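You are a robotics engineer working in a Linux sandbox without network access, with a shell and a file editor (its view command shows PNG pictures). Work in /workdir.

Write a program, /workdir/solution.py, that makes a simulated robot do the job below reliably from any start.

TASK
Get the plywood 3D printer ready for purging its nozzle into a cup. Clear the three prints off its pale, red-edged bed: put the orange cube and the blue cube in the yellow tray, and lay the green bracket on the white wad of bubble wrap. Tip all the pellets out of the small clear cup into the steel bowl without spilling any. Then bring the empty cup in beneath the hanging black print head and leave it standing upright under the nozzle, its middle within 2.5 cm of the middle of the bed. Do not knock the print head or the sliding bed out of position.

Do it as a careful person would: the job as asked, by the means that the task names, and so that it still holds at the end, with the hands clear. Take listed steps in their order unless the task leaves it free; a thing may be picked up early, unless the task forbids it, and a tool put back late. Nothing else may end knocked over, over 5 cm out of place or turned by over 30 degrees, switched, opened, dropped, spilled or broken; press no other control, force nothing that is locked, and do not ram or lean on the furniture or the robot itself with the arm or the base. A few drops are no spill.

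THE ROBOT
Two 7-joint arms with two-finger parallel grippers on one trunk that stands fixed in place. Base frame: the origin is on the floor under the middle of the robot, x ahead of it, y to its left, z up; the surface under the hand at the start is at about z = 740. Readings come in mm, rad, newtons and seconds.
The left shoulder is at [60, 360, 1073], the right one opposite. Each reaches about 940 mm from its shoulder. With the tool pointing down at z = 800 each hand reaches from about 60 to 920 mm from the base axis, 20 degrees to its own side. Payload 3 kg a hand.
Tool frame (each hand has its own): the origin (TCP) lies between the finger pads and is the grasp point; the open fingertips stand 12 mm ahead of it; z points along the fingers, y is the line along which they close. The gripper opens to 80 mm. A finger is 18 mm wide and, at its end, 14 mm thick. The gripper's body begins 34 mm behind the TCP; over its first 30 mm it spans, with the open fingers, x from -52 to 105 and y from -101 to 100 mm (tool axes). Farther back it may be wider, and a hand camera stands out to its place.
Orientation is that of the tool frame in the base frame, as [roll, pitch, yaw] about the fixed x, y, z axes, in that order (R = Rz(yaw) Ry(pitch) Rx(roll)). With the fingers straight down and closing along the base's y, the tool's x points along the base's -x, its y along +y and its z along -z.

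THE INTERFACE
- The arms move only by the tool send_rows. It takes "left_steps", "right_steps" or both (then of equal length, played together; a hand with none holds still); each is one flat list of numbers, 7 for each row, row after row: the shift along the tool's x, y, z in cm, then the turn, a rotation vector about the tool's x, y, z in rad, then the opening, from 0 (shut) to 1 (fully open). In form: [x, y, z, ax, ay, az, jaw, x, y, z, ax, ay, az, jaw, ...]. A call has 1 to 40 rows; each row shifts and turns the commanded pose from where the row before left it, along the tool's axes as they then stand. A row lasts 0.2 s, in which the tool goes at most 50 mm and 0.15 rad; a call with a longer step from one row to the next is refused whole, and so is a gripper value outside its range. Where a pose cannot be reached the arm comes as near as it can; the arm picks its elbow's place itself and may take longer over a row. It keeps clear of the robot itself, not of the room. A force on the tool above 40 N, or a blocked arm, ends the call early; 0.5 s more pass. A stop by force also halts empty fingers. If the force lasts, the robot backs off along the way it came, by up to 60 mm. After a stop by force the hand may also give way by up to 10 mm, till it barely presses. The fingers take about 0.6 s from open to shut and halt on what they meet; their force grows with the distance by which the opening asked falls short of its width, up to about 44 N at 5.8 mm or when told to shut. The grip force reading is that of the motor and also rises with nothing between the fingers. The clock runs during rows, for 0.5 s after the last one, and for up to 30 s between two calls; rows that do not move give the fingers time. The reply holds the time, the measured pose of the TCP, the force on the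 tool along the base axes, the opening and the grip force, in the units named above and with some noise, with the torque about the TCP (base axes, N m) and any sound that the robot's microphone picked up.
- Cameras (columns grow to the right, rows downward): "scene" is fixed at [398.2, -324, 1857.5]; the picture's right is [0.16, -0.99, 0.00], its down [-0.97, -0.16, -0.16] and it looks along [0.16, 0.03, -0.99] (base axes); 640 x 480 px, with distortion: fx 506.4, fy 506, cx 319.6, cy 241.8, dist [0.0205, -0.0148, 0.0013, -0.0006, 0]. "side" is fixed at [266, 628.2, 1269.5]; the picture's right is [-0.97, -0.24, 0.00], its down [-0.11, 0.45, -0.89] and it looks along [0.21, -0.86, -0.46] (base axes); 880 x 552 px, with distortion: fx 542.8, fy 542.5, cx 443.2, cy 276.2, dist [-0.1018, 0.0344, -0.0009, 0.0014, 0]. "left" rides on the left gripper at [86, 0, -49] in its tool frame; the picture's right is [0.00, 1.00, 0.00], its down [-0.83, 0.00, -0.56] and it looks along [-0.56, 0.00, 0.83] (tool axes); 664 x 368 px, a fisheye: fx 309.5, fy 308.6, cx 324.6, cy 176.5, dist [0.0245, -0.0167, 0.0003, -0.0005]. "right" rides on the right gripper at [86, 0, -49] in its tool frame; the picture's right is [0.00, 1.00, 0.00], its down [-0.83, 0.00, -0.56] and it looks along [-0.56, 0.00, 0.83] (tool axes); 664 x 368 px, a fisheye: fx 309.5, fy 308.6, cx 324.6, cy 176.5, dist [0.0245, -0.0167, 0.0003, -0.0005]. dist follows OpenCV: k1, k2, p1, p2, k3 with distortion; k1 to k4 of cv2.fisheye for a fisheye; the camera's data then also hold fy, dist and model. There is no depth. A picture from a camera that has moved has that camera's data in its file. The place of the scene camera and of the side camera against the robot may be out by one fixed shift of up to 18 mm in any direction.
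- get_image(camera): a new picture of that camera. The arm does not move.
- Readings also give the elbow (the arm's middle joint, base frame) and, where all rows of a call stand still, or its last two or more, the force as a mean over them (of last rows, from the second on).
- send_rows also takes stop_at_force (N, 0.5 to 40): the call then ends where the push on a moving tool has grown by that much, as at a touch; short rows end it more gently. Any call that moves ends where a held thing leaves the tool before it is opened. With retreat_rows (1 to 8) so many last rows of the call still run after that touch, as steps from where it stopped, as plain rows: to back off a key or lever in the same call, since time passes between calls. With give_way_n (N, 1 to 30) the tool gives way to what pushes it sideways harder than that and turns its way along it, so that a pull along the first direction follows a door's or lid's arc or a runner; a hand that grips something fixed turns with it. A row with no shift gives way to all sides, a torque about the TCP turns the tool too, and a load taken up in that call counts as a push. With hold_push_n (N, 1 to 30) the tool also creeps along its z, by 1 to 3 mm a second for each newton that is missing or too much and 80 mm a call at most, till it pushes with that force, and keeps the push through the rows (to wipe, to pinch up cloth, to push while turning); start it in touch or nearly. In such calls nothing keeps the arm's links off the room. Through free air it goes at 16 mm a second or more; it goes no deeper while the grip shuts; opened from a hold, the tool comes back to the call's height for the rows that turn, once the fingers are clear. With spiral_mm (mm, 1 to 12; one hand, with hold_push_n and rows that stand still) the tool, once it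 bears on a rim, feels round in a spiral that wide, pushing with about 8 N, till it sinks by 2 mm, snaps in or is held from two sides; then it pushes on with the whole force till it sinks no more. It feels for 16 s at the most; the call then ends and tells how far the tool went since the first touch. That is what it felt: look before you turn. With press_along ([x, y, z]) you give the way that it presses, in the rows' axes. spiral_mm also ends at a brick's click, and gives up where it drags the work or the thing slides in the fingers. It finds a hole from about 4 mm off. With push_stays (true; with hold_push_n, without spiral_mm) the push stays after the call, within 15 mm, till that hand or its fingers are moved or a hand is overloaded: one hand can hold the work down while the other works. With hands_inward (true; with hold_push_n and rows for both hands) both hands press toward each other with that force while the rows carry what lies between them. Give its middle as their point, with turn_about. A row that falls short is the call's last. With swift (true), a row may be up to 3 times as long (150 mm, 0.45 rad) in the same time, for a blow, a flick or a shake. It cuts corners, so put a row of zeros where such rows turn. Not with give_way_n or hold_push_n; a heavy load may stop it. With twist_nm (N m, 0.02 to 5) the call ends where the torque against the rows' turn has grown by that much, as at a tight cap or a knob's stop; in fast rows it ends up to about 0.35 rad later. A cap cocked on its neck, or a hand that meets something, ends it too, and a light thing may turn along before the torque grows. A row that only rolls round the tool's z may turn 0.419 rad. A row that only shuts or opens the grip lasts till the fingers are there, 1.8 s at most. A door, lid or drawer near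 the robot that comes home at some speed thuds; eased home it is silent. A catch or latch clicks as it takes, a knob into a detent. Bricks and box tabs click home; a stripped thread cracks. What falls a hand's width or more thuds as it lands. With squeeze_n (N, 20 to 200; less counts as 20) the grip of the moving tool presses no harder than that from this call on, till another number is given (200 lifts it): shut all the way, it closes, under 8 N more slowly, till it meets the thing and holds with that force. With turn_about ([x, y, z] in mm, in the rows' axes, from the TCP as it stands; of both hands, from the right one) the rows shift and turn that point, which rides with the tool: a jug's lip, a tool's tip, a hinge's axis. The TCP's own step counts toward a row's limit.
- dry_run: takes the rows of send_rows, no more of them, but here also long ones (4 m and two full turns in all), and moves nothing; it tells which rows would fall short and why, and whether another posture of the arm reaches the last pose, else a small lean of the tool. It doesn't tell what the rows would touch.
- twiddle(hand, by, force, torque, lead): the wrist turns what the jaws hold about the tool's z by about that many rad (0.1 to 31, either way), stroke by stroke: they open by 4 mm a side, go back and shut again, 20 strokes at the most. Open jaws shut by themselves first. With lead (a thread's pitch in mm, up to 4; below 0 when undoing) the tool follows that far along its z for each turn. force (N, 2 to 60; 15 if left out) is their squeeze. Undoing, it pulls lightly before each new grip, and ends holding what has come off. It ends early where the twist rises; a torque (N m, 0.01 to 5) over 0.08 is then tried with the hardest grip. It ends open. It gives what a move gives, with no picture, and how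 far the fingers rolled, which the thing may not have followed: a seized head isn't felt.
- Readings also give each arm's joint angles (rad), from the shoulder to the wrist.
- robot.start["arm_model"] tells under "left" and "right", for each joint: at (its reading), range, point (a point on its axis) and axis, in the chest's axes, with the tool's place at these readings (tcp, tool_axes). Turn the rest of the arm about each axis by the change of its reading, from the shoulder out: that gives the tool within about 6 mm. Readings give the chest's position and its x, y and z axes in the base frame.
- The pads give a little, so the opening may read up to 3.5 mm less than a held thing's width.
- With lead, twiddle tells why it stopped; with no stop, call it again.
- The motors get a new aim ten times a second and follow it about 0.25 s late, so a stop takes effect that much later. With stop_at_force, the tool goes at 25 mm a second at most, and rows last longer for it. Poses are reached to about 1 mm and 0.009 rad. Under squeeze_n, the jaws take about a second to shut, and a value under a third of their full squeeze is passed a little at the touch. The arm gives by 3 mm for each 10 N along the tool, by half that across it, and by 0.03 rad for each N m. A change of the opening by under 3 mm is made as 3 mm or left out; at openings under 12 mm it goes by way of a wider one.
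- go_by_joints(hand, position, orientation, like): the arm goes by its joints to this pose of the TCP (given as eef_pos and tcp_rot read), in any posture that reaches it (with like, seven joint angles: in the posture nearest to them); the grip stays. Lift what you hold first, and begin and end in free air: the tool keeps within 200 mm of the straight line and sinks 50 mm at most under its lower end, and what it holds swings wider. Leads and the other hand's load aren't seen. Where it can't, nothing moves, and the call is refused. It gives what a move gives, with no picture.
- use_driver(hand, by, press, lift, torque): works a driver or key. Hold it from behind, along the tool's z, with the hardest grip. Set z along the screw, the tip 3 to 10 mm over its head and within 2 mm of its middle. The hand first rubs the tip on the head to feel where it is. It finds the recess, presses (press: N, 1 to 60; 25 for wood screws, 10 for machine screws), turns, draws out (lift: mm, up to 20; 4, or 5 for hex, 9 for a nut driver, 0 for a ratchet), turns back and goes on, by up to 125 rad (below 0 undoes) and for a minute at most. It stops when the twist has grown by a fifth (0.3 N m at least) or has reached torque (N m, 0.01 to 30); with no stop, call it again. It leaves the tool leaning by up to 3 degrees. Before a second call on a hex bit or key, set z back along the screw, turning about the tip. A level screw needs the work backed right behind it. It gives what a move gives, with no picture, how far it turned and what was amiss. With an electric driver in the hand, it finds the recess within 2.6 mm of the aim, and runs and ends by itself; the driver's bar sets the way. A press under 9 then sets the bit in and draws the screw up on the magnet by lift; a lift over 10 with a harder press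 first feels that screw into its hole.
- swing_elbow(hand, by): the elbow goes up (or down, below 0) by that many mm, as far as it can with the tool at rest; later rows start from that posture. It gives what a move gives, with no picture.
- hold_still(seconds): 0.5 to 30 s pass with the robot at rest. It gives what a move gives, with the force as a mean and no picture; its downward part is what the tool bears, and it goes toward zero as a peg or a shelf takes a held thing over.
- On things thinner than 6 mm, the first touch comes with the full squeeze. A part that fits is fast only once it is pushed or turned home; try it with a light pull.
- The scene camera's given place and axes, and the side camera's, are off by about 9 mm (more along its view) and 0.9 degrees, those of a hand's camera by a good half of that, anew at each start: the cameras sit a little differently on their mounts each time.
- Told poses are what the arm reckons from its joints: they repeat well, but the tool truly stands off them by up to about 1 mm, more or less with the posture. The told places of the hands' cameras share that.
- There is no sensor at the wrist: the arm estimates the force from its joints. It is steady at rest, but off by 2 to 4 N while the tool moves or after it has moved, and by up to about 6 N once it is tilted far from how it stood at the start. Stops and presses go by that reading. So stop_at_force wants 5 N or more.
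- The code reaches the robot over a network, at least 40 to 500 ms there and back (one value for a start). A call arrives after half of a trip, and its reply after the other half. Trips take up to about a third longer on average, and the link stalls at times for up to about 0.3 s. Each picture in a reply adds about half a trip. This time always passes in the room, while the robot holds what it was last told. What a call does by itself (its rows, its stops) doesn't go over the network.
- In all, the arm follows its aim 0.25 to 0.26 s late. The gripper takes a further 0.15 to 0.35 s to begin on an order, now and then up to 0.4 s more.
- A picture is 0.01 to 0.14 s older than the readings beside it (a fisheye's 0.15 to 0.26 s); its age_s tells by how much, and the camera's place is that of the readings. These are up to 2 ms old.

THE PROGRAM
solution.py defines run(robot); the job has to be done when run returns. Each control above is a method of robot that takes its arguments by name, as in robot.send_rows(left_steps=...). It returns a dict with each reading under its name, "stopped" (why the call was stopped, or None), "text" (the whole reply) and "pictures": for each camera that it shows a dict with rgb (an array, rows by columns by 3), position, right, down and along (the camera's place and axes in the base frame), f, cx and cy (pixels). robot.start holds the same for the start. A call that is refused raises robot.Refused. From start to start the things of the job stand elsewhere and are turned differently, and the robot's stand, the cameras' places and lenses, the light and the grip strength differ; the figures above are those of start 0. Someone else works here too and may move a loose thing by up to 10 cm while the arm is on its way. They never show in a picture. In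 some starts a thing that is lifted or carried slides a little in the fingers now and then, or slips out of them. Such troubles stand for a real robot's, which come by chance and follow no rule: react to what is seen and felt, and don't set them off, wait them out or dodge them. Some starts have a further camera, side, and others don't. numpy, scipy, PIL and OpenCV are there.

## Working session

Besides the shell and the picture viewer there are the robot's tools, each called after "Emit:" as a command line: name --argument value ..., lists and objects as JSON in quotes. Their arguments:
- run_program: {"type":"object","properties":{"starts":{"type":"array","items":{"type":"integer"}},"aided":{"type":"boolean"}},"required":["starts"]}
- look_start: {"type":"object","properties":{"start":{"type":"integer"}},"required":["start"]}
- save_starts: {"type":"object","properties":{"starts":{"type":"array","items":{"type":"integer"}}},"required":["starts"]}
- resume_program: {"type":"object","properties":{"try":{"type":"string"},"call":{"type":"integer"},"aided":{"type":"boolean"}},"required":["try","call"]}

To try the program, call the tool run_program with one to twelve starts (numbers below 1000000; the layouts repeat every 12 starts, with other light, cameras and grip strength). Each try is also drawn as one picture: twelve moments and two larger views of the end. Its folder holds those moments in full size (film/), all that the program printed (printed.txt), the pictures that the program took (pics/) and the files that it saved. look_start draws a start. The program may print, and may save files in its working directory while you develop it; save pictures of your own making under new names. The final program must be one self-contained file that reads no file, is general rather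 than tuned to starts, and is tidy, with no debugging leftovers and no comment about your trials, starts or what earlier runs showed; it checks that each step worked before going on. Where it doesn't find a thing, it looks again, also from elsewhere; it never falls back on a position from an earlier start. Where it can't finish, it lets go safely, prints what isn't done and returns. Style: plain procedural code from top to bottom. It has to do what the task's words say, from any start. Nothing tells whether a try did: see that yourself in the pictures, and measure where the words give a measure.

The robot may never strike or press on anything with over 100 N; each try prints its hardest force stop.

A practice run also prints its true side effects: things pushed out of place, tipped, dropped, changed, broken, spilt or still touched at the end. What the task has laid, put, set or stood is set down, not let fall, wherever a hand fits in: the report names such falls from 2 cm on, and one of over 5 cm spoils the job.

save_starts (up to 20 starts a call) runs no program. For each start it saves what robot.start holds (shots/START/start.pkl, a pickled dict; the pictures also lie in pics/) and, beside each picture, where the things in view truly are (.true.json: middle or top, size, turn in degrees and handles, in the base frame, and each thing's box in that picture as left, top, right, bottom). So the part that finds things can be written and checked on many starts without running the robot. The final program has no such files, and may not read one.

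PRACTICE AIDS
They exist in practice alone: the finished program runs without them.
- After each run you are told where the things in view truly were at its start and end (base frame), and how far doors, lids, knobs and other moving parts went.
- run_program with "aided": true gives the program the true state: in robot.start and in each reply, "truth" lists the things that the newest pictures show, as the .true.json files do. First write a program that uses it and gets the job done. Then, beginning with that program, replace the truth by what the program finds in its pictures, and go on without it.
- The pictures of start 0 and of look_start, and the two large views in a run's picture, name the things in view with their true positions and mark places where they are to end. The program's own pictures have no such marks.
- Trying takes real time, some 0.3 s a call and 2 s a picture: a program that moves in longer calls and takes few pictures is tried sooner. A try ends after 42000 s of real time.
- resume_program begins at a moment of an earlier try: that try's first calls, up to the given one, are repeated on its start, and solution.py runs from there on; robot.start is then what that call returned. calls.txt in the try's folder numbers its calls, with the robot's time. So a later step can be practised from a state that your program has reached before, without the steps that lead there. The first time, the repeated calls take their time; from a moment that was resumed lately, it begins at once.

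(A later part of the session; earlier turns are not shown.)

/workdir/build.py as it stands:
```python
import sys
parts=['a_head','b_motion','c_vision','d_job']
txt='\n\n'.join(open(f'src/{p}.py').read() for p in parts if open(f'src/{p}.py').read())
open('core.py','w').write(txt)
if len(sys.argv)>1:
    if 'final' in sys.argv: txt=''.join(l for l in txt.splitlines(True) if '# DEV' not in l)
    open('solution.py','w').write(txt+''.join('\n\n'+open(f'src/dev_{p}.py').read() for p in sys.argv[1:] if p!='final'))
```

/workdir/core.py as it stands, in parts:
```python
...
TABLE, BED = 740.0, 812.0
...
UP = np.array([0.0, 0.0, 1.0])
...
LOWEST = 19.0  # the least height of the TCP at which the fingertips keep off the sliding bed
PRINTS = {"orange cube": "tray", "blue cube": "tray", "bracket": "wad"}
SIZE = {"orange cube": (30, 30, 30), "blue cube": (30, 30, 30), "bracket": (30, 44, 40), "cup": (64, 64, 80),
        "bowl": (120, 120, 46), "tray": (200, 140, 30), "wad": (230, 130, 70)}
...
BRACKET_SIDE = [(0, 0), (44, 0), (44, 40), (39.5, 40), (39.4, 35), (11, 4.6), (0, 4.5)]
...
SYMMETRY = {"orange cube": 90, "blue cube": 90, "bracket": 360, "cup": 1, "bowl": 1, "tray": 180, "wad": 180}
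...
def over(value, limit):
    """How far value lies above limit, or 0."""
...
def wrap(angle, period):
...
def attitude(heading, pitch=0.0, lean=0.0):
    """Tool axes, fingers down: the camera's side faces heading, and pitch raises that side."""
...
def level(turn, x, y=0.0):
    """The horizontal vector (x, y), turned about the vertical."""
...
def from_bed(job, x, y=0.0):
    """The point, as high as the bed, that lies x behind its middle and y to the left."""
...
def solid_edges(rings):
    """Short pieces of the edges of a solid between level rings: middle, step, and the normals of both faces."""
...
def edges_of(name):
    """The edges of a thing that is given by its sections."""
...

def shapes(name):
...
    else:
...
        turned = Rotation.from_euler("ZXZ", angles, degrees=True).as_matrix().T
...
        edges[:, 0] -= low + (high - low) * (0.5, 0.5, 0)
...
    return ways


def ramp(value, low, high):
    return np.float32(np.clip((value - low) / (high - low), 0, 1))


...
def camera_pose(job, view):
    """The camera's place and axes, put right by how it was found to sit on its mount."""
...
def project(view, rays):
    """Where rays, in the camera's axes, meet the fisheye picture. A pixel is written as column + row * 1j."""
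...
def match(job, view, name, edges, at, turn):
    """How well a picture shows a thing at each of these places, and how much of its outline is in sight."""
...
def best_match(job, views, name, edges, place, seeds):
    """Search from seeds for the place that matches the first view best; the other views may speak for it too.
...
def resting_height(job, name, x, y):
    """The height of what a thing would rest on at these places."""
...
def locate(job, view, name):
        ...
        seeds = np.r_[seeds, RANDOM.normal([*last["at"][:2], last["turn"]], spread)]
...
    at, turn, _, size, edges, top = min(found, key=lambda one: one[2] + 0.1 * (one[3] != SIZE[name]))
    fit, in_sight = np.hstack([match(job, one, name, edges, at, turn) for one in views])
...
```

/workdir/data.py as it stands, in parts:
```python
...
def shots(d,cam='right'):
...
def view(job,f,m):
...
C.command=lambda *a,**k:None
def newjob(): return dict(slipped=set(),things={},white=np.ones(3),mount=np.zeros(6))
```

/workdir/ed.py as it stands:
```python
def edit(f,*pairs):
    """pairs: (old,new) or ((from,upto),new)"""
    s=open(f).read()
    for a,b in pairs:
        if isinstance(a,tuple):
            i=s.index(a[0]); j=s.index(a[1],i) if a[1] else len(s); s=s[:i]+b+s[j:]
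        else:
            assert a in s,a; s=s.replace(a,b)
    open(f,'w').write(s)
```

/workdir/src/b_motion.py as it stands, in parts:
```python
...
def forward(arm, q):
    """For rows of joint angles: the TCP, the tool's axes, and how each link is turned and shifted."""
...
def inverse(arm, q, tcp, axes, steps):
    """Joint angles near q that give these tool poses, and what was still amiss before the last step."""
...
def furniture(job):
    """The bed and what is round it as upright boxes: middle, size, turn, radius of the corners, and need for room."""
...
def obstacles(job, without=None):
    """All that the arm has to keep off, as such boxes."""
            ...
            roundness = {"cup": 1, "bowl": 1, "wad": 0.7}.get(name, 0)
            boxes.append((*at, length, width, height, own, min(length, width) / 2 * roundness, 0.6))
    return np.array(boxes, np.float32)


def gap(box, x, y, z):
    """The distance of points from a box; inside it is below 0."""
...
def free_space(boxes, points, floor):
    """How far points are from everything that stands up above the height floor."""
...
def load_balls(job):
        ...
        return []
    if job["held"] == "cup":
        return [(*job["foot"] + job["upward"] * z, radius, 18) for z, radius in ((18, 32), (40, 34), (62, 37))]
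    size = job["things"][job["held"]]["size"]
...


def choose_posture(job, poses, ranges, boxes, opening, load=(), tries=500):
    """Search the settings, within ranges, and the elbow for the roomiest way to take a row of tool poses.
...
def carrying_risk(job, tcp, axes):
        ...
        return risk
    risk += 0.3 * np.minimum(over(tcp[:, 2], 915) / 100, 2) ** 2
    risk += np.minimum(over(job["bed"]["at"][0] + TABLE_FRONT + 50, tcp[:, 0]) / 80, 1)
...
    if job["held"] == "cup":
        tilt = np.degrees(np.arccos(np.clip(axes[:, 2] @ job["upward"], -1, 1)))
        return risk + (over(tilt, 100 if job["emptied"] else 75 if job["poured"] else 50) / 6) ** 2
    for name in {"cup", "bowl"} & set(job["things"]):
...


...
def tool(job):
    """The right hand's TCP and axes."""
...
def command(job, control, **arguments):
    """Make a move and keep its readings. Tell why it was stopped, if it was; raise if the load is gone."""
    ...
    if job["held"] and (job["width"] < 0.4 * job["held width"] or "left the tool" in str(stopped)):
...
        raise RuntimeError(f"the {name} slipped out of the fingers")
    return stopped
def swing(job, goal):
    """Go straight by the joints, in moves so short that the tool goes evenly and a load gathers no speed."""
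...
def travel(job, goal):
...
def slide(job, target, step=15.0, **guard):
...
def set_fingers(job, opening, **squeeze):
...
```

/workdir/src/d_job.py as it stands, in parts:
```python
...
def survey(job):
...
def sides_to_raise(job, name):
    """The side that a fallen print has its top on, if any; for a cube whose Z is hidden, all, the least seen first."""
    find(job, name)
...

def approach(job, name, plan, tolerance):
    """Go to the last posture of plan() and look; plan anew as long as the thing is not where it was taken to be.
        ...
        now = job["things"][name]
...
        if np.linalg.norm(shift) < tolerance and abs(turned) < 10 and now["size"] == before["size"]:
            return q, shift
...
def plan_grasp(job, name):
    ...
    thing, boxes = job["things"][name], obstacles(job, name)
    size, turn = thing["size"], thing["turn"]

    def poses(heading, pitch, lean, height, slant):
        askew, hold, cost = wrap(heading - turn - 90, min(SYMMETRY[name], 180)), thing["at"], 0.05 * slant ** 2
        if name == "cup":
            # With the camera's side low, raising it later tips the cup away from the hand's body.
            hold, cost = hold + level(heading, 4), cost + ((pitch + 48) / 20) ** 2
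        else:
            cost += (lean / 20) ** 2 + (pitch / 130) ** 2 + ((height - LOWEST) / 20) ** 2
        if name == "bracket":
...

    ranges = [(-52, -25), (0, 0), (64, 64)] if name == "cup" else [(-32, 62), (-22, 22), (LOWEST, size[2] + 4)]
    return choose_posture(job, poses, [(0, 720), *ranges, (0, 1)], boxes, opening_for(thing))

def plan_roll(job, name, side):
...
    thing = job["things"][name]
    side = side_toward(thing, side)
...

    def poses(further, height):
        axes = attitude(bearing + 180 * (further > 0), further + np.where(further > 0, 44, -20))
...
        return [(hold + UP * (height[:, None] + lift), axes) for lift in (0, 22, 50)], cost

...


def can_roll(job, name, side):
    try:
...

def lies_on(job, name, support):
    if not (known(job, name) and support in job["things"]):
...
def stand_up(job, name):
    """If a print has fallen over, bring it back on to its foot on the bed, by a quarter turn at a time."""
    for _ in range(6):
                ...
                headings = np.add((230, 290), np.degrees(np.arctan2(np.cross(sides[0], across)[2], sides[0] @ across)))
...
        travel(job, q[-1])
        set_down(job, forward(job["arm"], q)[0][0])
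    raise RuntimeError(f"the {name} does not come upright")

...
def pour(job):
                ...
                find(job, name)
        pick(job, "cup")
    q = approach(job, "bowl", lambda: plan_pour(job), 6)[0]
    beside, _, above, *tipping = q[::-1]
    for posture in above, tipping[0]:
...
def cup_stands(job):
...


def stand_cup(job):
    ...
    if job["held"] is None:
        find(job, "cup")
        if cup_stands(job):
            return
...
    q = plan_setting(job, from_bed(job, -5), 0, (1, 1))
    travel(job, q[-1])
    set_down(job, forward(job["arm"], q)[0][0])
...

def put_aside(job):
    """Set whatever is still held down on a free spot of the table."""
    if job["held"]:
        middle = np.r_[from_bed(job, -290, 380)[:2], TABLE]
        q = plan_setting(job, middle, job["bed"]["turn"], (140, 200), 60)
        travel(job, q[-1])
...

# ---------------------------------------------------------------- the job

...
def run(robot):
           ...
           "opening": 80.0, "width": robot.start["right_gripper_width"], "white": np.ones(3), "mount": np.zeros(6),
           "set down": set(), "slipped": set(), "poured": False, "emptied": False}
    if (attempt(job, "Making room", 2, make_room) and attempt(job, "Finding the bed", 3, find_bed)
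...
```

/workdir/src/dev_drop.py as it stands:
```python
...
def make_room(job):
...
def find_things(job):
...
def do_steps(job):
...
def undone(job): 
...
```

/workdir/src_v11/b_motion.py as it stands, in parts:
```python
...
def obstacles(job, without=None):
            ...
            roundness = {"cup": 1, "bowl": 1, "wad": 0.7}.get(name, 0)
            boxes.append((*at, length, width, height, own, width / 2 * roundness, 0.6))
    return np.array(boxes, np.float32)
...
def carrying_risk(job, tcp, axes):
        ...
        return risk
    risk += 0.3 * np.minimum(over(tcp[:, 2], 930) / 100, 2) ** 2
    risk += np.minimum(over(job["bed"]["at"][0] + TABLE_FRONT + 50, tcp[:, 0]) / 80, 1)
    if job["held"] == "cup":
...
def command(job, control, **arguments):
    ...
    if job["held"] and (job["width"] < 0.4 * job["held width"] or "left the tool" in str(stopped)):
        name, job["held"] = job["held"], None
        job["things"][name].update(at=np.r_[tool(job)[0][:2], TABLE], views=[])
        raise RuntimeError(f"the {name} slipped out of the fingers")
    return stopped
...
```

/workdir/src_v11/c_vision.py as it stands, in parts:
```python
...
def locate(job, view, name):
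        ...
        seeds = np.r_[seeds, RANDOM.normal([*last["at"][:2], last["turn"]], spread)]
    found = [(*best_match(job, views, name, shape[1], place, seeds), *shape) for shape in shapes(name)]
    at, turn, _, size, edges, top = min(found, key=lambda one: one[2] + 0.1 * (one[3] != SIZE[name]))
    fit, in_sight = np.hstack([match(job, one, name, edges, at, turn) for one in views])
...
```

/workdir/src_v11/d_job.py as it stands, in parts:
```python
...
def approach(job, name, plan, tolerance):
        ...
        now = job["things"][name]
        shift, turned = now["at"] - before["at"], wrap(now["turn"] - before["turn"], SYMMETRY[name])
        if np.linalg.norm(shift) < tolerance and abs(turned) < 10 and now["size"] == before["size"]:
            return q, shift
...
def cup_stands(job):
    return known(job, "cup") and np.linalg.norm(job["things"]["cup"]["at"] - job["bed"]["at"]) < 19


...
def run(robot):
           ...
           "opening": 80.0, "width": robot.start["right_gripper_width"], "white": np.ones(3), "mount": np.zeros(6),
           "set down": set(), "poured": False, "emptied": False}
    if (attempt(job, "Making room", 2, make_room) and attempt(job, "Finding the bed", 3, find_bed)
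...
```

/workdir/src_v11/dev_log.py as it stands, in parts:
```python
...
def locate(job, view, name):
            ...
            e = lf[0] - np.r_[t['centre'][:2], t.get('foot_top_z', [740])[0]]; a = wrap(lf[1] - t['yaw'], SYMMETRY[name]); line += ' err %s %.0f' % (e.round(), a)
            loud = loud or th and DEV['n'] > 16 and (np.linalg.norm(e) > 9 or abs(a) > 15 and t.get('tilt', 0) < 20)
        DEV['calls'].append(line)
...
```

View /workdir/tmp/m.png

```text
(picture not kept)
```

```bash
cd /workdir && rm -rf src_v11 && cp -r src src_v11 && python3 - <<'EOF'
from ed import edit
edit('src/b_motion.py',
("own, width / 2 * roundness, 0.6))","own, min(length, width) / 2 * roundness, 0.6))"),
("over(tcp[:, 2], 930) / 100, 2) ** 2\n","over(tcp[:, 2], 915) / 100, 2) ** 2\n"),
('''    if job["held"] == "cup":
        tilt =''','''    # What falls beside the bed or between the furniture may come to lie out of the fingers' reach.
    boxes, ground = furniture(job), tcp * (1, 1, 0) + UP * (TABLE + 36)
    risk += 0.6 * np.clip(np.minimum(gap(boxes[0], *ground.T) + 36, 60 - free_space(boxes, ground, TABLE)) / 30, 0, 1)
    if job["held"] == "cup":
        tilt ='''),
('75 if job["poured"] else 50','100 if job["emptied"] else 75 if job["poured"] else 50'),
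('''        name, job["held"] = job["held"], None
        job["things"][name].update(at=np.r_[tool(job)[0][:2], TABLE], views=[])
''','''        name, job["held"], below = job["held"], None, tool(job)[0][:2]
        job["things"][name].update(at=np.r_[below, resting_height(job, name, *below[:, None])], views=[])
        job["slipped"].add(name)
'''))
edit('src/c_vision.py',
(("def shapes(name):","def ramp("),'''def shapes(name):
    """The ways in which a thing can lie, upright first, each as its size, its edges and the way that its top faces."""
    if name == "bracket":  # on its foot, its back, either side or its face
        solid, top = solid_edges([[(x, y, z) for x, y in BRACKET_SIDE] for z in (0, 30)]), (0, 1, 0)
        ways, turns = [], [(90, 90, 0), (-90, 90, -90), (90, 0, 0), (0, 180, 0), (90, 90, 138)]
    else:
        solid, top = edges_of(name), UP
        ways, turns = [(SIZE[name], solid, top)], [(0, -88, 0)] if name == "cup" else []
    corners = solid[:, 0] - solid[:, 1] / 2
    for angles in turns:
        turned = Rotation.from_euler("ZXZ", angles, degrees=True).as_matrix().T
        low, high = (corners @ turned).min(0), (corners @ turned).max(0)
        edges = np.float32(solid @ turned)
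        edges[:, 0] -= low + (high - low) * (0.5, 0.5, 0)
        ways.append((tuple((high - low).round()), edges, top @ turned))
    return ways


'''),
('''    found = [(*best_match(job, views, name, shape[1], place, seeds), *shape) for shape in shapes(name)]
''','''    ways = shapes(name)[:1] if name == "cup" and name not in job["slipped"] else shapes(name)
    found = [(*best_match(job, views, name, way[1], place, seeds), *way) for way in ways]
'''))
edit('src/d_job.py',
('''        shift, turned = now["at"] - before["at"], wrap(now["turn"] - before["turn"], SYMMETRY[name])
''','''        symmetry = SYMMETRY[name] if now["size"] == SIZE[name] else 360
        shift, turned = now["at"] - before["at"], wrap(now["turn"] - before["turn"], symmetry)
'''),
(("def plan_roll(","def can_roll("),'''def plan_roll(job, name, side):
    """The same for a thing that is to come up with this side: the hand leans toward it, to lean the other way later."""
    thing = job["things"][name]
    side = side_toward(thing, side)
    along, low, high = {"bracket": (-13, LOWEST, 24), "cup": (22, 34, 35)}.get(name, (4, LOWEST, 24))
    hold, bearing = thing["at"] + side * along, np.degrees(np.arctan2(side[1], side[0]))

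    def poses(further, height):
        axes = attitude(bearing + 180 * (further > 0), further + np.where(further > 0, 44, -20))
        cost = ((16 - abs(further)) / 30) ** 2 + ((height - low) / 20) ** 2
        return [(hold + UP * (height[:, None] + lift), axes) for lift in (0, 22, 50)], cost

    return choose_posture(job, poses, [(-16, 16), (low, high)], obstacles(job, name), opening_for(thing))


'''),
('''    return known(job, "cup") and np.linalg.norm(job["things"]["cup"]["at"] - job["bed"]["at"]) < 19
''','''    cup = job["things"].get("cup")
    return known(job, "cup") and cup["top"][2] > 0.5 and np.linalg.norm(cup["at"] - job["bed"]["at"]) < 19
'''),
('''            return
        pick(job, "cup")
''','''            return
        top = job["things"]["cup"]["top"]
        pick(job, "cup", None if top[2] > 0.5 else top)
'''),
('"set down": set(), "poured"','"set down": set(), "slipped": set(), "poured"'))
edit('data.py',("dict(things={},","dict(slipped=set(),things={},"))
open('src/dev_drop.py','w').write('''# practice: resume in mid-carry of the empty cup, let it fall, and recover
plain_room, plain_things = make_room, find_things
def make_room(job):
    set_fingers(job, 80); job['width'] = 80.; DEV['fell'] = tool(job)[0]
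    slide(job, tool(job)[0] + UP * 40); command(job, 'hold_still', seconds=4)
    swing(job, inverse(job['arm'], np.array([[0.3, -0.5, 0, 2.3, 0, 1.3, 0.3]]), np.array([420, -260, 1120]), attitude(180), 12)[0][0])
    job.update({'poured': True, 'emptied': True, 'set down': set(PRINTS), 'slipped': {'cup'}})
def find_things(job):
    job['things'].pop('cup', 0); job['held'] = None; survey(job)
    job['things'].setdefault('cup', dict(at=np.r_[DEV['fell'][:2], TABLE], turn=0, size=SIZE['cup'], top=UP, views=[]))
    note('cup truly', DEV['truth'].get('cup'))
def do_steps(job):
    attempt(job, 'Standing the cup', 4, stand_cup)
def undone(job): 
    DEV['rounds'] = DEV.get('rounds', 0) + 1
    return ['cup'] * (not cup_stands(job)) if DEV['rounds'] != 2 else []
''')
EOF
python3 build.py log drop; python3 - <<'EOF'
import core as C, importlib.util,numpy as np
sp=importlib.util.spec_from_file_location('o','/workdir/tmp/final_v1.py'); O=importlib.util.module_from_spec(sp); sp.loader.exec_module(O)
for a,b in zip(C.shapes('bracket'),O.shapes('bracket')): print(a[0]==b[0],abs(a[1]-b[1]).max()<1e-3,abs(a[2]-b[2]).max()<1e-6,end=' ')
print([(s[0],s[2].round(2)) for s in C.shapes('cup')])
EOF
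python3 mock.py 1 1; for s in 38 42 47; do echo $s; sed -n '/Standing the cup/,/lies cup/p' runs/014_start$s/log.txt | grep go_b | head -6 | cut -c1-48; done
```

```text
True True True True True True True True True True True True True True True [((64, 64, 80), array([0., 0., 1.])), ((np.float64(63.0), np.float64(82.0), np.float64(63.0)), array([0.  , 1.  , 0.03]))]
== 1 Done.
  calls 141 sim 236 cpu 10 g74,2,-1,21 s233,2 g319,11,-0,20 s186,0 g2,55,3,25 s139,-2 g19,-48,0,64 p271,1 s136,0 
    [':rows:desk 0.50']
38
276.8 #165 go_b [491.2, -115.4, 900.4] w62.2 F[-
278.4 #166 go_b [576.9, -183.6, 899.2] w62.2 F[-
280.0 #167 go_b [645.6, -258.7, 905.9] w62.2 F[0
281.6 #168 go_b [698.7, -332.9, 918.5] w62.2 F[0
283.2 #169 go_b [735.3, -401.1, 932.0] w62.2 F[-
292.6 #174 go_b [712.9, -373.9, 901.2] w80.1 F[1
42
274.0 #158 go_b [446.0, -88.8, 889.6] w62.7 F[0.
275.7 #159 go_b [552.3, -172.1, 892.7] w62.7 F[1
277.2 #160 go_b [636.9, -280.4, 909.1] w62.7 F[0
278.8 #161 go_b [695.4, -396.4, 947.6] w62.7 F[-
279.9 #162 go_b [737.9, -404.4, 930.1] w62.7 F[-
290.3 #167 go_b [664.0, -403.8, 920.8] w79.4 F[0
47
275.1 #143 go_b [546.1, -235.4, 913.3] w62.4 F[0
276.7 #144 go_b [566.7, -334.8, 930.7] w62.4 F[0
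278.6 #145 go_b [626.6, -409.2, 897.1] w62.4 F[0
280.4 #146 go_b [687.1, -452.7, 931.0] w62.4 F[0
290.7 #151 go_b [656.4, -434.3, 904.1] w79.5 F[1
292.0 #152 go_b [623.2, -397.5, 884.8] w79.5 F[1
```

Emit:
resume_program --try "014_start42" --call 159 --aided true

```text
start 42: the program ran to its end; ended at 389 s after 69 calls; force stops 0; side effects: none; picture: runs/016_start42/film.png
truly, at the start (base frame, mm): test cube middle [778.0, -332.0, 827.0], turned -82.0 degrees; kitting tray floor top [418.0, 185.0, 743.0], turned -26.0 degrees; test cube middle [663.0, -460.0, 827.0], turned 52.0 degrees; printed bracket middle [667.0, -340.0, 832.0], turned -167.0 degrees; wad of bubble wrap middle [337.0, -434.0, 775.0], turned -98.0 degrees; pellet cup middle [331.0, -115.0, 780.0], turned -53.0 degrees; sorting bowl middle [470.0, -10.0, 763.0], turned -90.0 degrees; plywood printer bed middle [745.0, -405.0, 804.0], slid to 60.0 (shut -60.0, open 60.0); bike load selector dial middle [236.0, -541.0, 1100.0], turned to 0.0 degrees (shut 0.0, open 120.0); bike desk middle [128.0, -700.0, 1136.0], slid to -0.0 (shut 0.0, open 100.0); plywood printer power switch middle [789.0, -233.0, 1034.0], turned to -0.0 degrees (shut 0.0, open 50.0); plywood printer print head middle [726.0, -405.0, 1132.0], slid to 0.0 (shut -120.0, open 120.0); filament feed tube middle [536.0, -729.0, 1250.0]; small carton middle [471.0, -312.0, 782.0], turned -90.0 degrees; packed sleeping bag middle [885.0, 50.0, 1103.0], turned -90.0 degrees; kitting tray middle [418.0, 185.0, 755.0], turned -26.0 degrees
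truly, at the end (base frame, mm): test cube middle [420.0, 185.0, 759.0], turned 59.0 degrees; kitting tray floor top [418.0, 185.0, 743.0], turned -26.0 degrees; test cube middle [465.0, 159.0, 759.0], turned -38.0 degrees; printed bracket middle [345.0, -429.0, 828.0], turned 103.0 degrees; wad of bubble wrap middle [337.0, -434.0, 775.0], turned -98.0 degrees; pellet cup middle [741.0, -406.0, 852.0], turned -132.0 degrees; sorting bowl middle [470.0, -10.0, 763.0], turned -90.0 degrees; plywood printer bed middle [745.0, -405.0, 804.0], slid to 60.0 (shut -60.0, open 60.0); small carton middle [471.0, -312.0, 782.0], turned -90.0 degrees; plywood printer power switch middle [789.0, -233.0, 1034.0], turned to -0.0 degrees (shut 0.0, open 50.0); plywood printer print head middle [726.0, -405.0, 1132.0], slid to 0.0 (shut -120.0, open 120.0); plywood printer gantry middle [759.0, -410.0, 1130.0], slid to 240.0 (shut 0.0, open 250.0)
truly, parts that move: plywood printer bed slides from -60 (shut) to 60 (open) mm: 60 at the start, 60 to 60 on the way, 60 at the end; bike load selector dial turns from 0 (shut) to 120 (open) degrees: 0 at the start, 0 to 0 on the way, 0 at the end; bike desk slides from 0 (shut) to 100 (open) mm: -0 at the start, -0 to -0 on the way, -0 at the end; plywood printer power switch turns from 0 (shut) to 50 (open) degrees: -0 at the start, -0 to -0 on the way, -0 at the end; plywood printer print head slides from -120 (shut) to 120 (open) mm: 0 at the start, 0 to 0 on the way, 0 at the end; plywood printer gantry slides from 0 (shut) to 250 (open) mm: 240 at the start, 240 to 240 on the way, 240 at the end; plywood printer home button slides from 0 (shut) to 3 (open) mm: -0 at the start, -0 to -0 on the way, -0 at the end; bike desk clamp knob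 turns from 0 (shut) to 180 (open) degrees: 180 at the start, 180 to 180 on the way, 180 at the end
286.7 MOVED cup [543.0, -178.0, 872.0] 145.0 -> [509.0, -196.0, 780.0] 150.0 0 tcp [ 420. -260. 1120.]
313.4 bed [ 745.  -406.1  812. ] -0.0 [ 6.2 -6.  -1.4 -0.2  0.1 -0.3]
      #30 saw bracket [-406.  -80.  740.] 98  fit 0.72/1.00 err [ -6. -57. -65.] -5
324.1 cup truly {'name': 'pellet cup', 'centre': [509.0, -196.0, 780.0], 'size': [64.0, 62.0, 80.0], 'yaw': 150.0, 'tilt': 0, 'foot_top_z': [740.0, 820.0]}
380.7 lies cup [741.0, -406.0, 852.0] 0
      #69 saw bracket [-401.  -25.  807.] 99  fit 0.97/1.00 err [-1. -2.  2.] -4
Done.
cpu 18
```

```bash
cd /workdir && python3 - <<'EOF'
from ed import edit
edit('src/dev_drop.py',("    set_fingers(job, 80); job","    command(job, 'send_rows', right_steps=[0, 0, 0, 0, 0.1, 0, 0] * 6)\n    set_fingers(job, 80); job"))
EOF
python3 build.py log drop
```

```text
(no output)
```

Emit:
resume_program --try "014_start42" --call 159 --aided true

```text
start 42: the program ran to its end; ended at 356 s after 39 calls; force stops 0; side effects: pellet cup tipped; pellet cup was dropped, not set down; picture: runs/017_start42/film.png
truly, at the start (base frame, mm): test cube middle [778.0, -332.0, 827.0], turned -82.0 degrees; kitting tray floor top [418.0, 185.0, 743.0], turned -26.0 degrees; test cube middle [663.0, -460.0, 827.0], turned 52.0 degrees; printed bracket middle [667.0, -340.0, 832.0], turned -167.0 degrees; wad of bubble wrap middle [337.0, -434.0, 775.0], turned -98.0 degrees; pellet cup middle [331.0, -115.0, 780.0], turned -53.0 degrees; sorting bowl middle [470.0, -10.0, 763.0], turned -90.0 degrees; plywood printer bed middle [745.0, -405.0, 804.0], slid to 60.0 (shut -60.0, open 60.0); bike load selector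 dial middle [236.0, -541.0, 1100.0], turned to 0.0 degrees (shut 0.0, open 120.0); bike desk middle [128.0, -700.0, 1136.0], slid to -0.0 (shut 0.0, open 100.0); plywood printer power switch middle [789.0, -233.0, 1034.0], turned to -0.0 degrees (shut 0.0, open 50.0); plywood printer print head middle [726.0, -405.0, 1132.0], slid to 0.0 (shut -120.0, open 120.0); filament feed tube middle [536.0, -729.0, 1250.0]; small carton middle [471.0, -312.0, 782.0], turned -90.0 degrees; packed sleeping bag middle [885.0, 50.0, 1103.0], turned -90.0 degrees; kitting tray middle [418.0, 185.0, 755.0], turned -26.0 degrees
truly, at the end (base frame, mm): test cube middle [420.0, 185.0, 759.0], turned 59.0 degrees; kitting tray floor top [418.0, 185.0, 743.0], turned -26.0 degrees; test cube middle [465.0, 159.0, 759.0], turned -38.0 degrees; printed bracket middle [345.0, -429.0, 828.0], turned 103.0 degrees; wad of bubble wrap middle [337.0, -434.0, 775.0], turned -98.0 degrees; pellet cup middle [582.0, -162.0, 770.0], turned 110.0 degrees; sorting bowl middle [470.0, -10.0, 763.0], turned -90.0 degrees; plywood printer bed middle [745.0, -405.0, 804.0], slid to 60.0 (shut -60.0, open 60.0); small carton middle [471.0, -312.0, 782.0], turned -90.0 degrees; plywood printer print head middle [726.0, -405.0, 1132.0], slid to 0.0 (shut -120.0, open 120.0); plywood printer gantry middle [759.0, -410.0, 1130.0], slid to 240.0 (shut 0.0, open 250.0)
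truly, parts that move: plywood printer bed slides from -60 (shut) to 60 (open) mm: 60 at the start, 60 to 60 on the way, 60 at the end; bike load selector dial turns from 0 (shut) to 120 (open) degrees: 0 at the start, 0 to 0 on the way, 0 at the end; bike desk slides from 0 (shut) to 100 (open) mm: -0 at the start, -0 to -0 on the way, -0 at the end; plywood printer power switch turns from 0 (shut) to 50 (open) degrees: -0 at the start, -0 to -0 on the way, -0 at the end; plywood printer print head slides from -120 (shut) to 120 (open) mm: 0 at the start, 0 to 0 on the way, 0 at the end; plywood printer gantry slides from 0 (shut) to 250 (open) mm: 240 at the start, 240 to 240 on the way, 240 at the end; plywood printer home button slides from 0 (shut) to 3 (open) mm: -0 at the start, -0 to -0 on the way, -0 at the end
277.7 #2 send_rows None [551.4, -171.8, 892.9] [0.5, 0.4, 0.4] 79.4 {'heard': 'thud'}
289.8 MOVED cup [543.0, -178.0, 872.0] 145.0 -> [582.0, -162.0, 770.0] 110.0 88 tcp [ 420. -260. 1120.]
315.5 bed [ 745.  -406.1  812. ] -0.2 [ 6.1 -5.7 -1.3 -0.2  0.1 -0.2]
      #31 saw cup [-162.  243.  740.] -71 [63. 82. 63.] fit 0.79/1.00 err [ 1. -1. 16.] -0
      #31 saw bracket [-407.  -80.  740.] 98  fit 0.72/1.00 err [ -7. -57. -65.] -5
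326.7 cup truly {'name': 'pellet cup', 'centre': [582.0, -162.0, 770.0], 'size': [64.0, 62.0, 80.0], 'yaw': 110.0, 'tilt': 88, 'foot_top_z': [724.0, 816.0]}
Standing the cup: the arm has no room there.
Standing the cup: the arm has no room there.
Standing the cup: the arm has no room there.
Standing the cup: the arm has no room there.
      #35 saw cup [-162.  243.  740.] -72 [63. 82. 63.] fit 0.79/1.00 err [ 1. -1. 16.] 0
      #35 saw bracket [-401.  -24.  807.] 99  fit 0.97/1.00 err [-1. -1.  2.] -4
Standing the cup: the arm has no room there.
Standing the cup: the arm has no room there.
Standing the cup: the arm has no room there.
Standing the cup: the arm has no room there.
      #39 saw cup [-162.  243.  740.] -72 [63. 82. 63.] fit 0.79/1.00 err [ 1. -1. 16.] 0
Not done: cup
cpu 36
```

```bash
cd /workdir; cat > k3.py <<'EOF'
"""lying cup: crops with the fitted rim (red) and the fit for either end: k3.py dir [x y turn]"""
import sys,cv2,numpy as np,pickle,data as D,core as C
d=sys.argv[1]; M=pickle.load(open(d+'/meta.pkl','rb')); job=D.newjob(); job.update(mount=M['mount'],bed=M['bed']); T=[]
cup=M['things']['cup']; at,turn=cup['at'],cup['turn']; E=C.shapes('cup')[1][1]
if len(sys.argv)>2: at=np.r_[M['bed']['at'][:2]+np.array(sys.argv[2:4],float),float(sys.argv[5]) if len(sys.argv)>5 else 740.]; turn=float(sys.argv[4])
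for f,m in D.shots(d):
    v=D.view(job,f,m); r=[]
    if C.match(job,v,'cup',E,at[None],np.array([turn]))[1][0]<.5: continue
    for t in turn,turn+180:
        place=lambda rows:(np.c_[rows[:,:2],0*rows[:,0]+at[2]],rows[:,2],1.*(abs(rows[:,2]-t)>20))
        a,b,_=C.best_match(job,[v],'cup',E,place,np.random.normal([*at[:2],t],(3,3,4),(500,3))); r.append((a,b,C.match(job,v,'cup',E,a,b)[0][0]))
    if max(x[2] for x in r)<.45: continue
    print(f[-13:],['%.2f'%x[2] for x in r]); im=cv2.imread(f); eye,ax=C.camera_pose(job,v)
    c,o=C.project(v,(np.array([at+C.UP*31,at+C.UP*31+C.level(turn,0,40)])-eye)@ax); s=int(70*310/np.linalg.norm(at-eye))
    cv2.circle(im,(int(o.real),int(o.imag)),2,(0,0,255),-1); T.append(cv2.resize(cv2.getRectSubPix(im,(2*s,2*s),(float(c.real),float(c.imag))),(240,240)))
cv2.imwrite('tmp/m.png',np.hstack(T[:5]))
EOF
python3 k3.py runs/017_start42
```

```text
201_right.png ['0.78', '0.74']
203_right.png ['0.78', '0.74']
208_right.png ['0.85', '0.73']
226_right.png ['0.79', '0.72']
231_right.png ['0.79', '0.72']
235_right.png ['0.79', '0.72']
```

View /workdir/tmp/m.png

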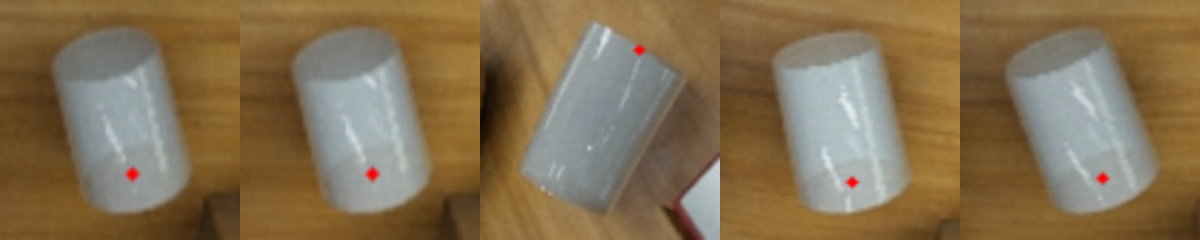

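```bash
cd /workdir && python3 - <<'EOF'
from ed import edit
edit('src/d_job.py',
('''        symmetry = SYMMETRY[name] if now["size"] == SIZE[name] else 360
        shift, turned = now["at"] - before["at"], wrap(now["turn"] - before["turn"], symmetry)
''','''        shift, turned = now["at"] - before["at"], wrap(now["turn"] - before["turn"], symmetry(job, name))
'''),
('''def approach(''','''def symmetry(job, name):
    """The turn after which a thing looks the same again, as it now lies."""
    return SYMMETRY[name] if job["things"][name]["size"] == SIZE[name] else 360


def approach('''),
('''"""The side that a fallen print has''','''"""The side that a fallen thing has'''),
('''    if name == "bracket":
        return [side_toward''','''    if name in ("bracket", "cup"):
        return [side_toward'''),
('''    size, turn = thing["size"], thing["turn"]

    def poses(heading, pitch, lean, height, slant):
        askew, hold, cost = wrap(heading - turn - 90, min(SYMMETRY[name], 180)), thing["at"], 0.05 * slant ** 2
        if name == "cup":
''','''    size, turn = thing["size"], thing["turn"]
    by_rim = name == "cup" and size == SIZE[name]
    heights = (31, 36) if name == "cup" else (LOWEST, size[2] + 4)

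    def poses(heading, pitch, lean, height, slant):
        askew, hold, cost = wrap(heading - turn - 90, min(symmetry(job, name), 180)), thing["at"], 0.05 * slant ** 2
        if by_rim:
'''),
("(pitch / 130) ** 2 + ((height - LOWEST) / 20) ** 2","(pitch / 130) ** 2 + ((height - heights[0]) / 20) ** 2"),
('''(64, 64)] if name == "cup" else [(-32, 62), (-22, 22), (LOWEST, size[2] + 4)]''','''(64, 64)] if by_rim else [(-32, 62), (-22, 22), heights]'''),
('''"""If a print has fallen over, bring it back on to its foot on the bed, by a quarter turn at a time."""''',
'''"""If a thing has fallen over, bring it back on to its foot, by a quarter turn at a time."""'''),
('''        q = plan_setting(job, from_bed(job, -70), job["bed"]["turn"], (20, 80), 26, headings)
        travel(job, q[-1])
        set_down(job, forward(job["arm"], q)[0][0])
''','''        if name == "cup":
            put_aside(job, headings)
        else:
            put(job, from_bed(job, -70), (20, 80), 26, headings)
'''),
('''def lies_on(''','''def put(job, middle, reach, *limits):
    """Carry the held thing to a place within reach (x, y) of middle, and set it down."""
    q = plan_setting(job, middle, job["bed"]["turn"], reach, *limits)
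    travel(job, q[-1])
    set_down(job, forward(job["arm"], q)[0][0])


def put_aside(job, headings=(0, 720)):
    """Set whatever is held down on a free spot of the table."""
    if job["held"]:
        put(job, np.r_[from_bed(job, -290, 380)[:2], TABLE], (140, 200), 60, headings)


def lies_on('''),
(('''        find(job, "cup")
        if cup_stands(job):''','''# ---------------------------------------------------------------- the job'''),
'''        stand_up(job, "cup")
        if cup_stands(job):
            return
        pick(job, "cup")
    put(job, from_bed(job, -5), (1, 1))
    if not cup_stands(job):
        raise RuntimeError("the cup does not stand in the middle of the bed")


'''))
EOF
python3 build.py log drop; python3 mock.py 1 1
```

```text
== 1 Done.
  calls 141 sim 236 cpu 11 g74,2,-1,21 s233,2 g319,11,-0,20 s186,0 g2,55,3,25 s139,-2 g19,-48,0,64 p271,1 s136,0 
    [':rows:desk 0.50']
```

Emit:
resume_program --try "014_start42" --call 159 --aided true

```text
start 42: the program ran to its end; ended at 863 s after 318 calls; force stops 0; side effects: none; picture: runs/018_start42/film.png
truly, at the start (base frame, mm): test cube middle [778.0, -332.0, 827.0], turned -82.0 degrees; kitting tray floor top [418.0, 185.0, 743.0], turned -26.0 degrees; test cube middle [663.0, -460.0, 827.0], turned 52.0 degrees; printed bracket middle [667.0, -340.0, 832.0], turned -167.0 degrees; wad of bubble wrap middle [337.0, -434.0, 775.0], turned -98.0 degrees; pellet cup middle [331.0, -115.0, 780.0], turned -53.0 degrees; sorting bowl middle [470.0, -10.0, 763.0], turned -90.0 degrees; plywood printer bed middle [745.0, -405.0, 804.0], slid to 60.0 (shut -60.0, open 60.0); bike load selector dial middle [236.0, -541.0, 1100.0], turned to 0.0 degrees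 (shut 0.0, open 120.0); bike desk middle [128.0, -700.0, 1136.0], slid to -0.0 (shut 0.0, open 100.0); plywood printer power switch middle [789.0, -233.0, 1034.0], turned to -0.0 degrees (shut 0.0, open 50.0); plywood printer print head middle [726.0, -405.0, 1132.0], slid to 0.0 (shut -120.0, open 120.0); filament feed tube middle [536.0, -729.0, 1250.0]; small carton middle [471.0, -312.0, 782.0], turned -90.0 degrees; packed sleeping bag middle [885.0, 50.0, 1103.0], turned -90.0 degrees; kitting tray middle [418.0, 185.0, 755.0], turned -26.0 degrees
truly, at the end (base frame, mm): test cube middle [420.0, 185.0, 759.0], turned 59.0 degrees; kitting tray floor top [418.0, 185.0, 743.0], turned -26.0 degrees; test cube middle [465.0, 159.0, 759.0], turned -38.0 degrees; printed bracket middle [345.0, -429.0, 828.0], turned 103.0 degrees; wad of bubble wrap middle [337.0, -434.0, 775.0], turned -98.0 degrees; pellet cup middle [741.0, -407.0, 852.0], turned 143.0 degrees; sorting bowl middle [467.0, -5.0, 763.0], turned -91.0 degrees; plywood printer bed middle [745.0, -405.0, 804.0], slid to 60.0 (shut -60.0, open 60.0); small carton middle [471.0, -312.0, 782.0], turned -90.0 degrees; plywood printer print head middle [726.0, -405.0, 1132.0], slid to 0.0 (shut -120.0, open 120.0); plywood printer gantry middle [759.0, -410.0, 1130.0], slid to 240.0 (shut 0.0, open 250.0)
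truly, parts that move: plywood printer bed slides from -60 (shut) to 60 (open) mm: 60 at the start, 60 to 60 on the way, 60 at the end; bike load selector dial turns from 0 (shut) to 120 (open) degrees: 0 at the start, 0 to 0 on the way, 0 at the end; bike desk slides from 0 (shut) to 100 (open) mm: -0 at the start, -0 to -0 on the way, -0 at the end; plywood printer power switch turns from 0 (shut) to 50 (open) degrees: -0 at the start, -0 to -0 on the way, -0 at the end; plywood printer print head slides from -120 (shut) to 120 (open) mm: 0 at the start, 0 to 0 on the way, 0 at the end; plywood printer gantry slides from 0 (shut) to 250 (open) mm: 240 at the start, 240 to 240 on the way, 240 at the end; plywood printer home button slides from 0 (shut) to 3 (open) mm: -0 at the start, -0 to -0 on the way, -0 at the end; enclosure left door turns from 0 (shut) to 120 (open) degrees: 41 at the start, 41 to 41 on the way, 41 at the end
  284.  740.] 50 [63. 82. 63.] fit 0.72/1.00 err [-0. -0. 16.] -0
429.9 lies cup [502.0, -115.0, 770.0] 88
      #83 saw cup [-243.  291.  740.] 50 [63. 82. 63.] fit 0.85/1.00 err [ 0. -0. 13.] -0
429.9 sides cup [[-0.8, 0.6, 0.0]] [63. 82. 63.] true tilt 88
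      #88 saw cup [-243.  291.  740.] 50 [63. 82. 63.] fit 0.72/1.00 err [-1. -0. 13.] 0
463.5 lies cup [520.0, -103.0, 770.0] 88
463.5 MOVED bowl [470.0, -10.0, 763.0] -90.0 -> [469.0, -7.0, 763.0] -89.0 0 tcp [496. -94. 889.]
      #101 saw cup [-225.  303.  740.] 63 [63. 82. 63.] fit 0.81/1.00 err [-0.  0. 12.] 0
463.5 sides cup [[-0.9, 0.4, 0.0]] [63. 82. 63.] true tilt 88
      #106 saw cup [-225.  303.  740.] 63 [63. 82. 63.] fit 0.71/1.00 err [-0.  0. 12.] 0
503.1 lies cup [479.0, -116.0, 770.0] 88
503.1 sides cup [[-0.8, 0.6, 0.0]] [63. 82. 63.] true tilt 88
544.9 lies cup [509.0, -109.0, 770.0] 88
      #145 saw cup [-237.  297.  740.] 50 [63. 82. 63.] fit 0.94/1.00 err [-1. -0. 11.] 0
544.9 sides cup [[-0.8, 0.6, 0.0]] [63. 82. 63.] true tilt 88
      #149 saw cup [-236.  297.  740.] 50 [63. 82. 63.] fit 0.85/1.00 err [-1. -0. 11.] 0
583.6 lies cup [515.0, -103.0, 770.0] 88
Standing the cup: the cup does not come upright.
583.6 sides cup [[-0.8, 0.6, 0.0]] [63. 82. 63.] true tilt 88
623.2 lies cup [485.0, -119.0, 770.0] 88
      #189 saw cup [-261.  287.  740.] 50 [63. 82. 63.] fit 0.92/1.00 err [-1. -0. 12.] -0
623.2 sides cup [[-0.8, 0.6, 0.0]] [63. 82. 63.] true tilt 88
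      #194 saw cup [-261.  287.  740.] 49 [63. 82. 63.] fit 0.70/1.00 err [-1.  0. 12.] -0
663.1 lies cup [495.0, -111.0, 770.0] 88
      #209 saw cup [-250.  295.  740.] 56 [63. 82. 63.] fit 0.83/1.00 err [-0. -0.  9.] 0
663.1 sides cup [[-0.8, 0.6, 0.0]] [63. 82. 63.] true tilt 88
      #213 saw cup [-251.  295.  740.] 56 [63. 82. 63.] fit 0.73/1.00 err [-1.  0.  9.] 0
706.8 lies cup [495.0, -117.0, 770.0] 88
      #231 saw cup [-250.  289.  740.] 57 [63. 82. 63.] fit 0.87/1.00 err [-0.  0. 10.] -0
706.8 sides cup [[-0.8, 0.5, 0.0]] [63. 82. 63.] true tilt 88
      #238 saw cup [-250.  290.  740.] 56 [63. 82. 63.] fit 0.70/1.00 err [-0.  1. 10.] -0
754.9 lies cup [418.0, -114.0, 770.0] 88
      #256 saw cup [-327.  292.  740.] 110 [63. 82. 63.] fit 0.87/1.00 err [ 0. -0.  9.] 0
754.9 sides cup [[-0.9, -0.3, 0.0]] [63. 82. 63.] true tilt 88
      #263 saw cup [-327.  292.  740.] 108 [63. 82. 63.] fit 0.78/1.00 err [-0. -0.  9.] 0
808.2 lies cup [459.0, -127.0, 780.0] 0
852.8 lies cup [741.0, -407.0, 852.0] 0
Done.
cpu 103
```

```bash
cd /workdir && grep "plan_setting\|lies cup" runs/018_start42/log.txt | awk '/plan_setting/{gsub(/[][]/,"");x=$4+455;y=$5-25} /lies/{gsub(/[][,]/,"");printf "(%.0f %.0f) ",$4-x,$5-y}'; python3 - <<'EOF'
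from ed import edit
edit('src/d_job.py',
('''        if name == "cup":
            put_aside(job, headings)
        else:
            put(job, from_bed(job, -70), (20, 80), 26, headings)
''','''        put(job, from_bed(job, -70), (20, 80), 26, headings)
'''),
("bring it back on to its foot, by","bring it back on to its foot on the bed, by"),
("def put_aside(job, headings=(0, 720)):\n    \"\"\"Set whatever is held","def put_aside(job):\n    \"\"\"Set whatever is still held"),
("(140, 200), 60, headings)","(140, 200), 60)"))
edit('src/dev_log.py',("(np.linalg.norm(e) > 9 or","(np.linalg.norm(e[:2 if t.get('tilt', 0) > 20 else 3]) > 9 or"))
EOF
python3 build.py log drop
```

```text
(5 2) (7 7) (3 3) (6 5) (-2 -4) (7 6) (-1 -3) (4 4) (0 -2) (1 1) (3 -1) (286 -382) 
```

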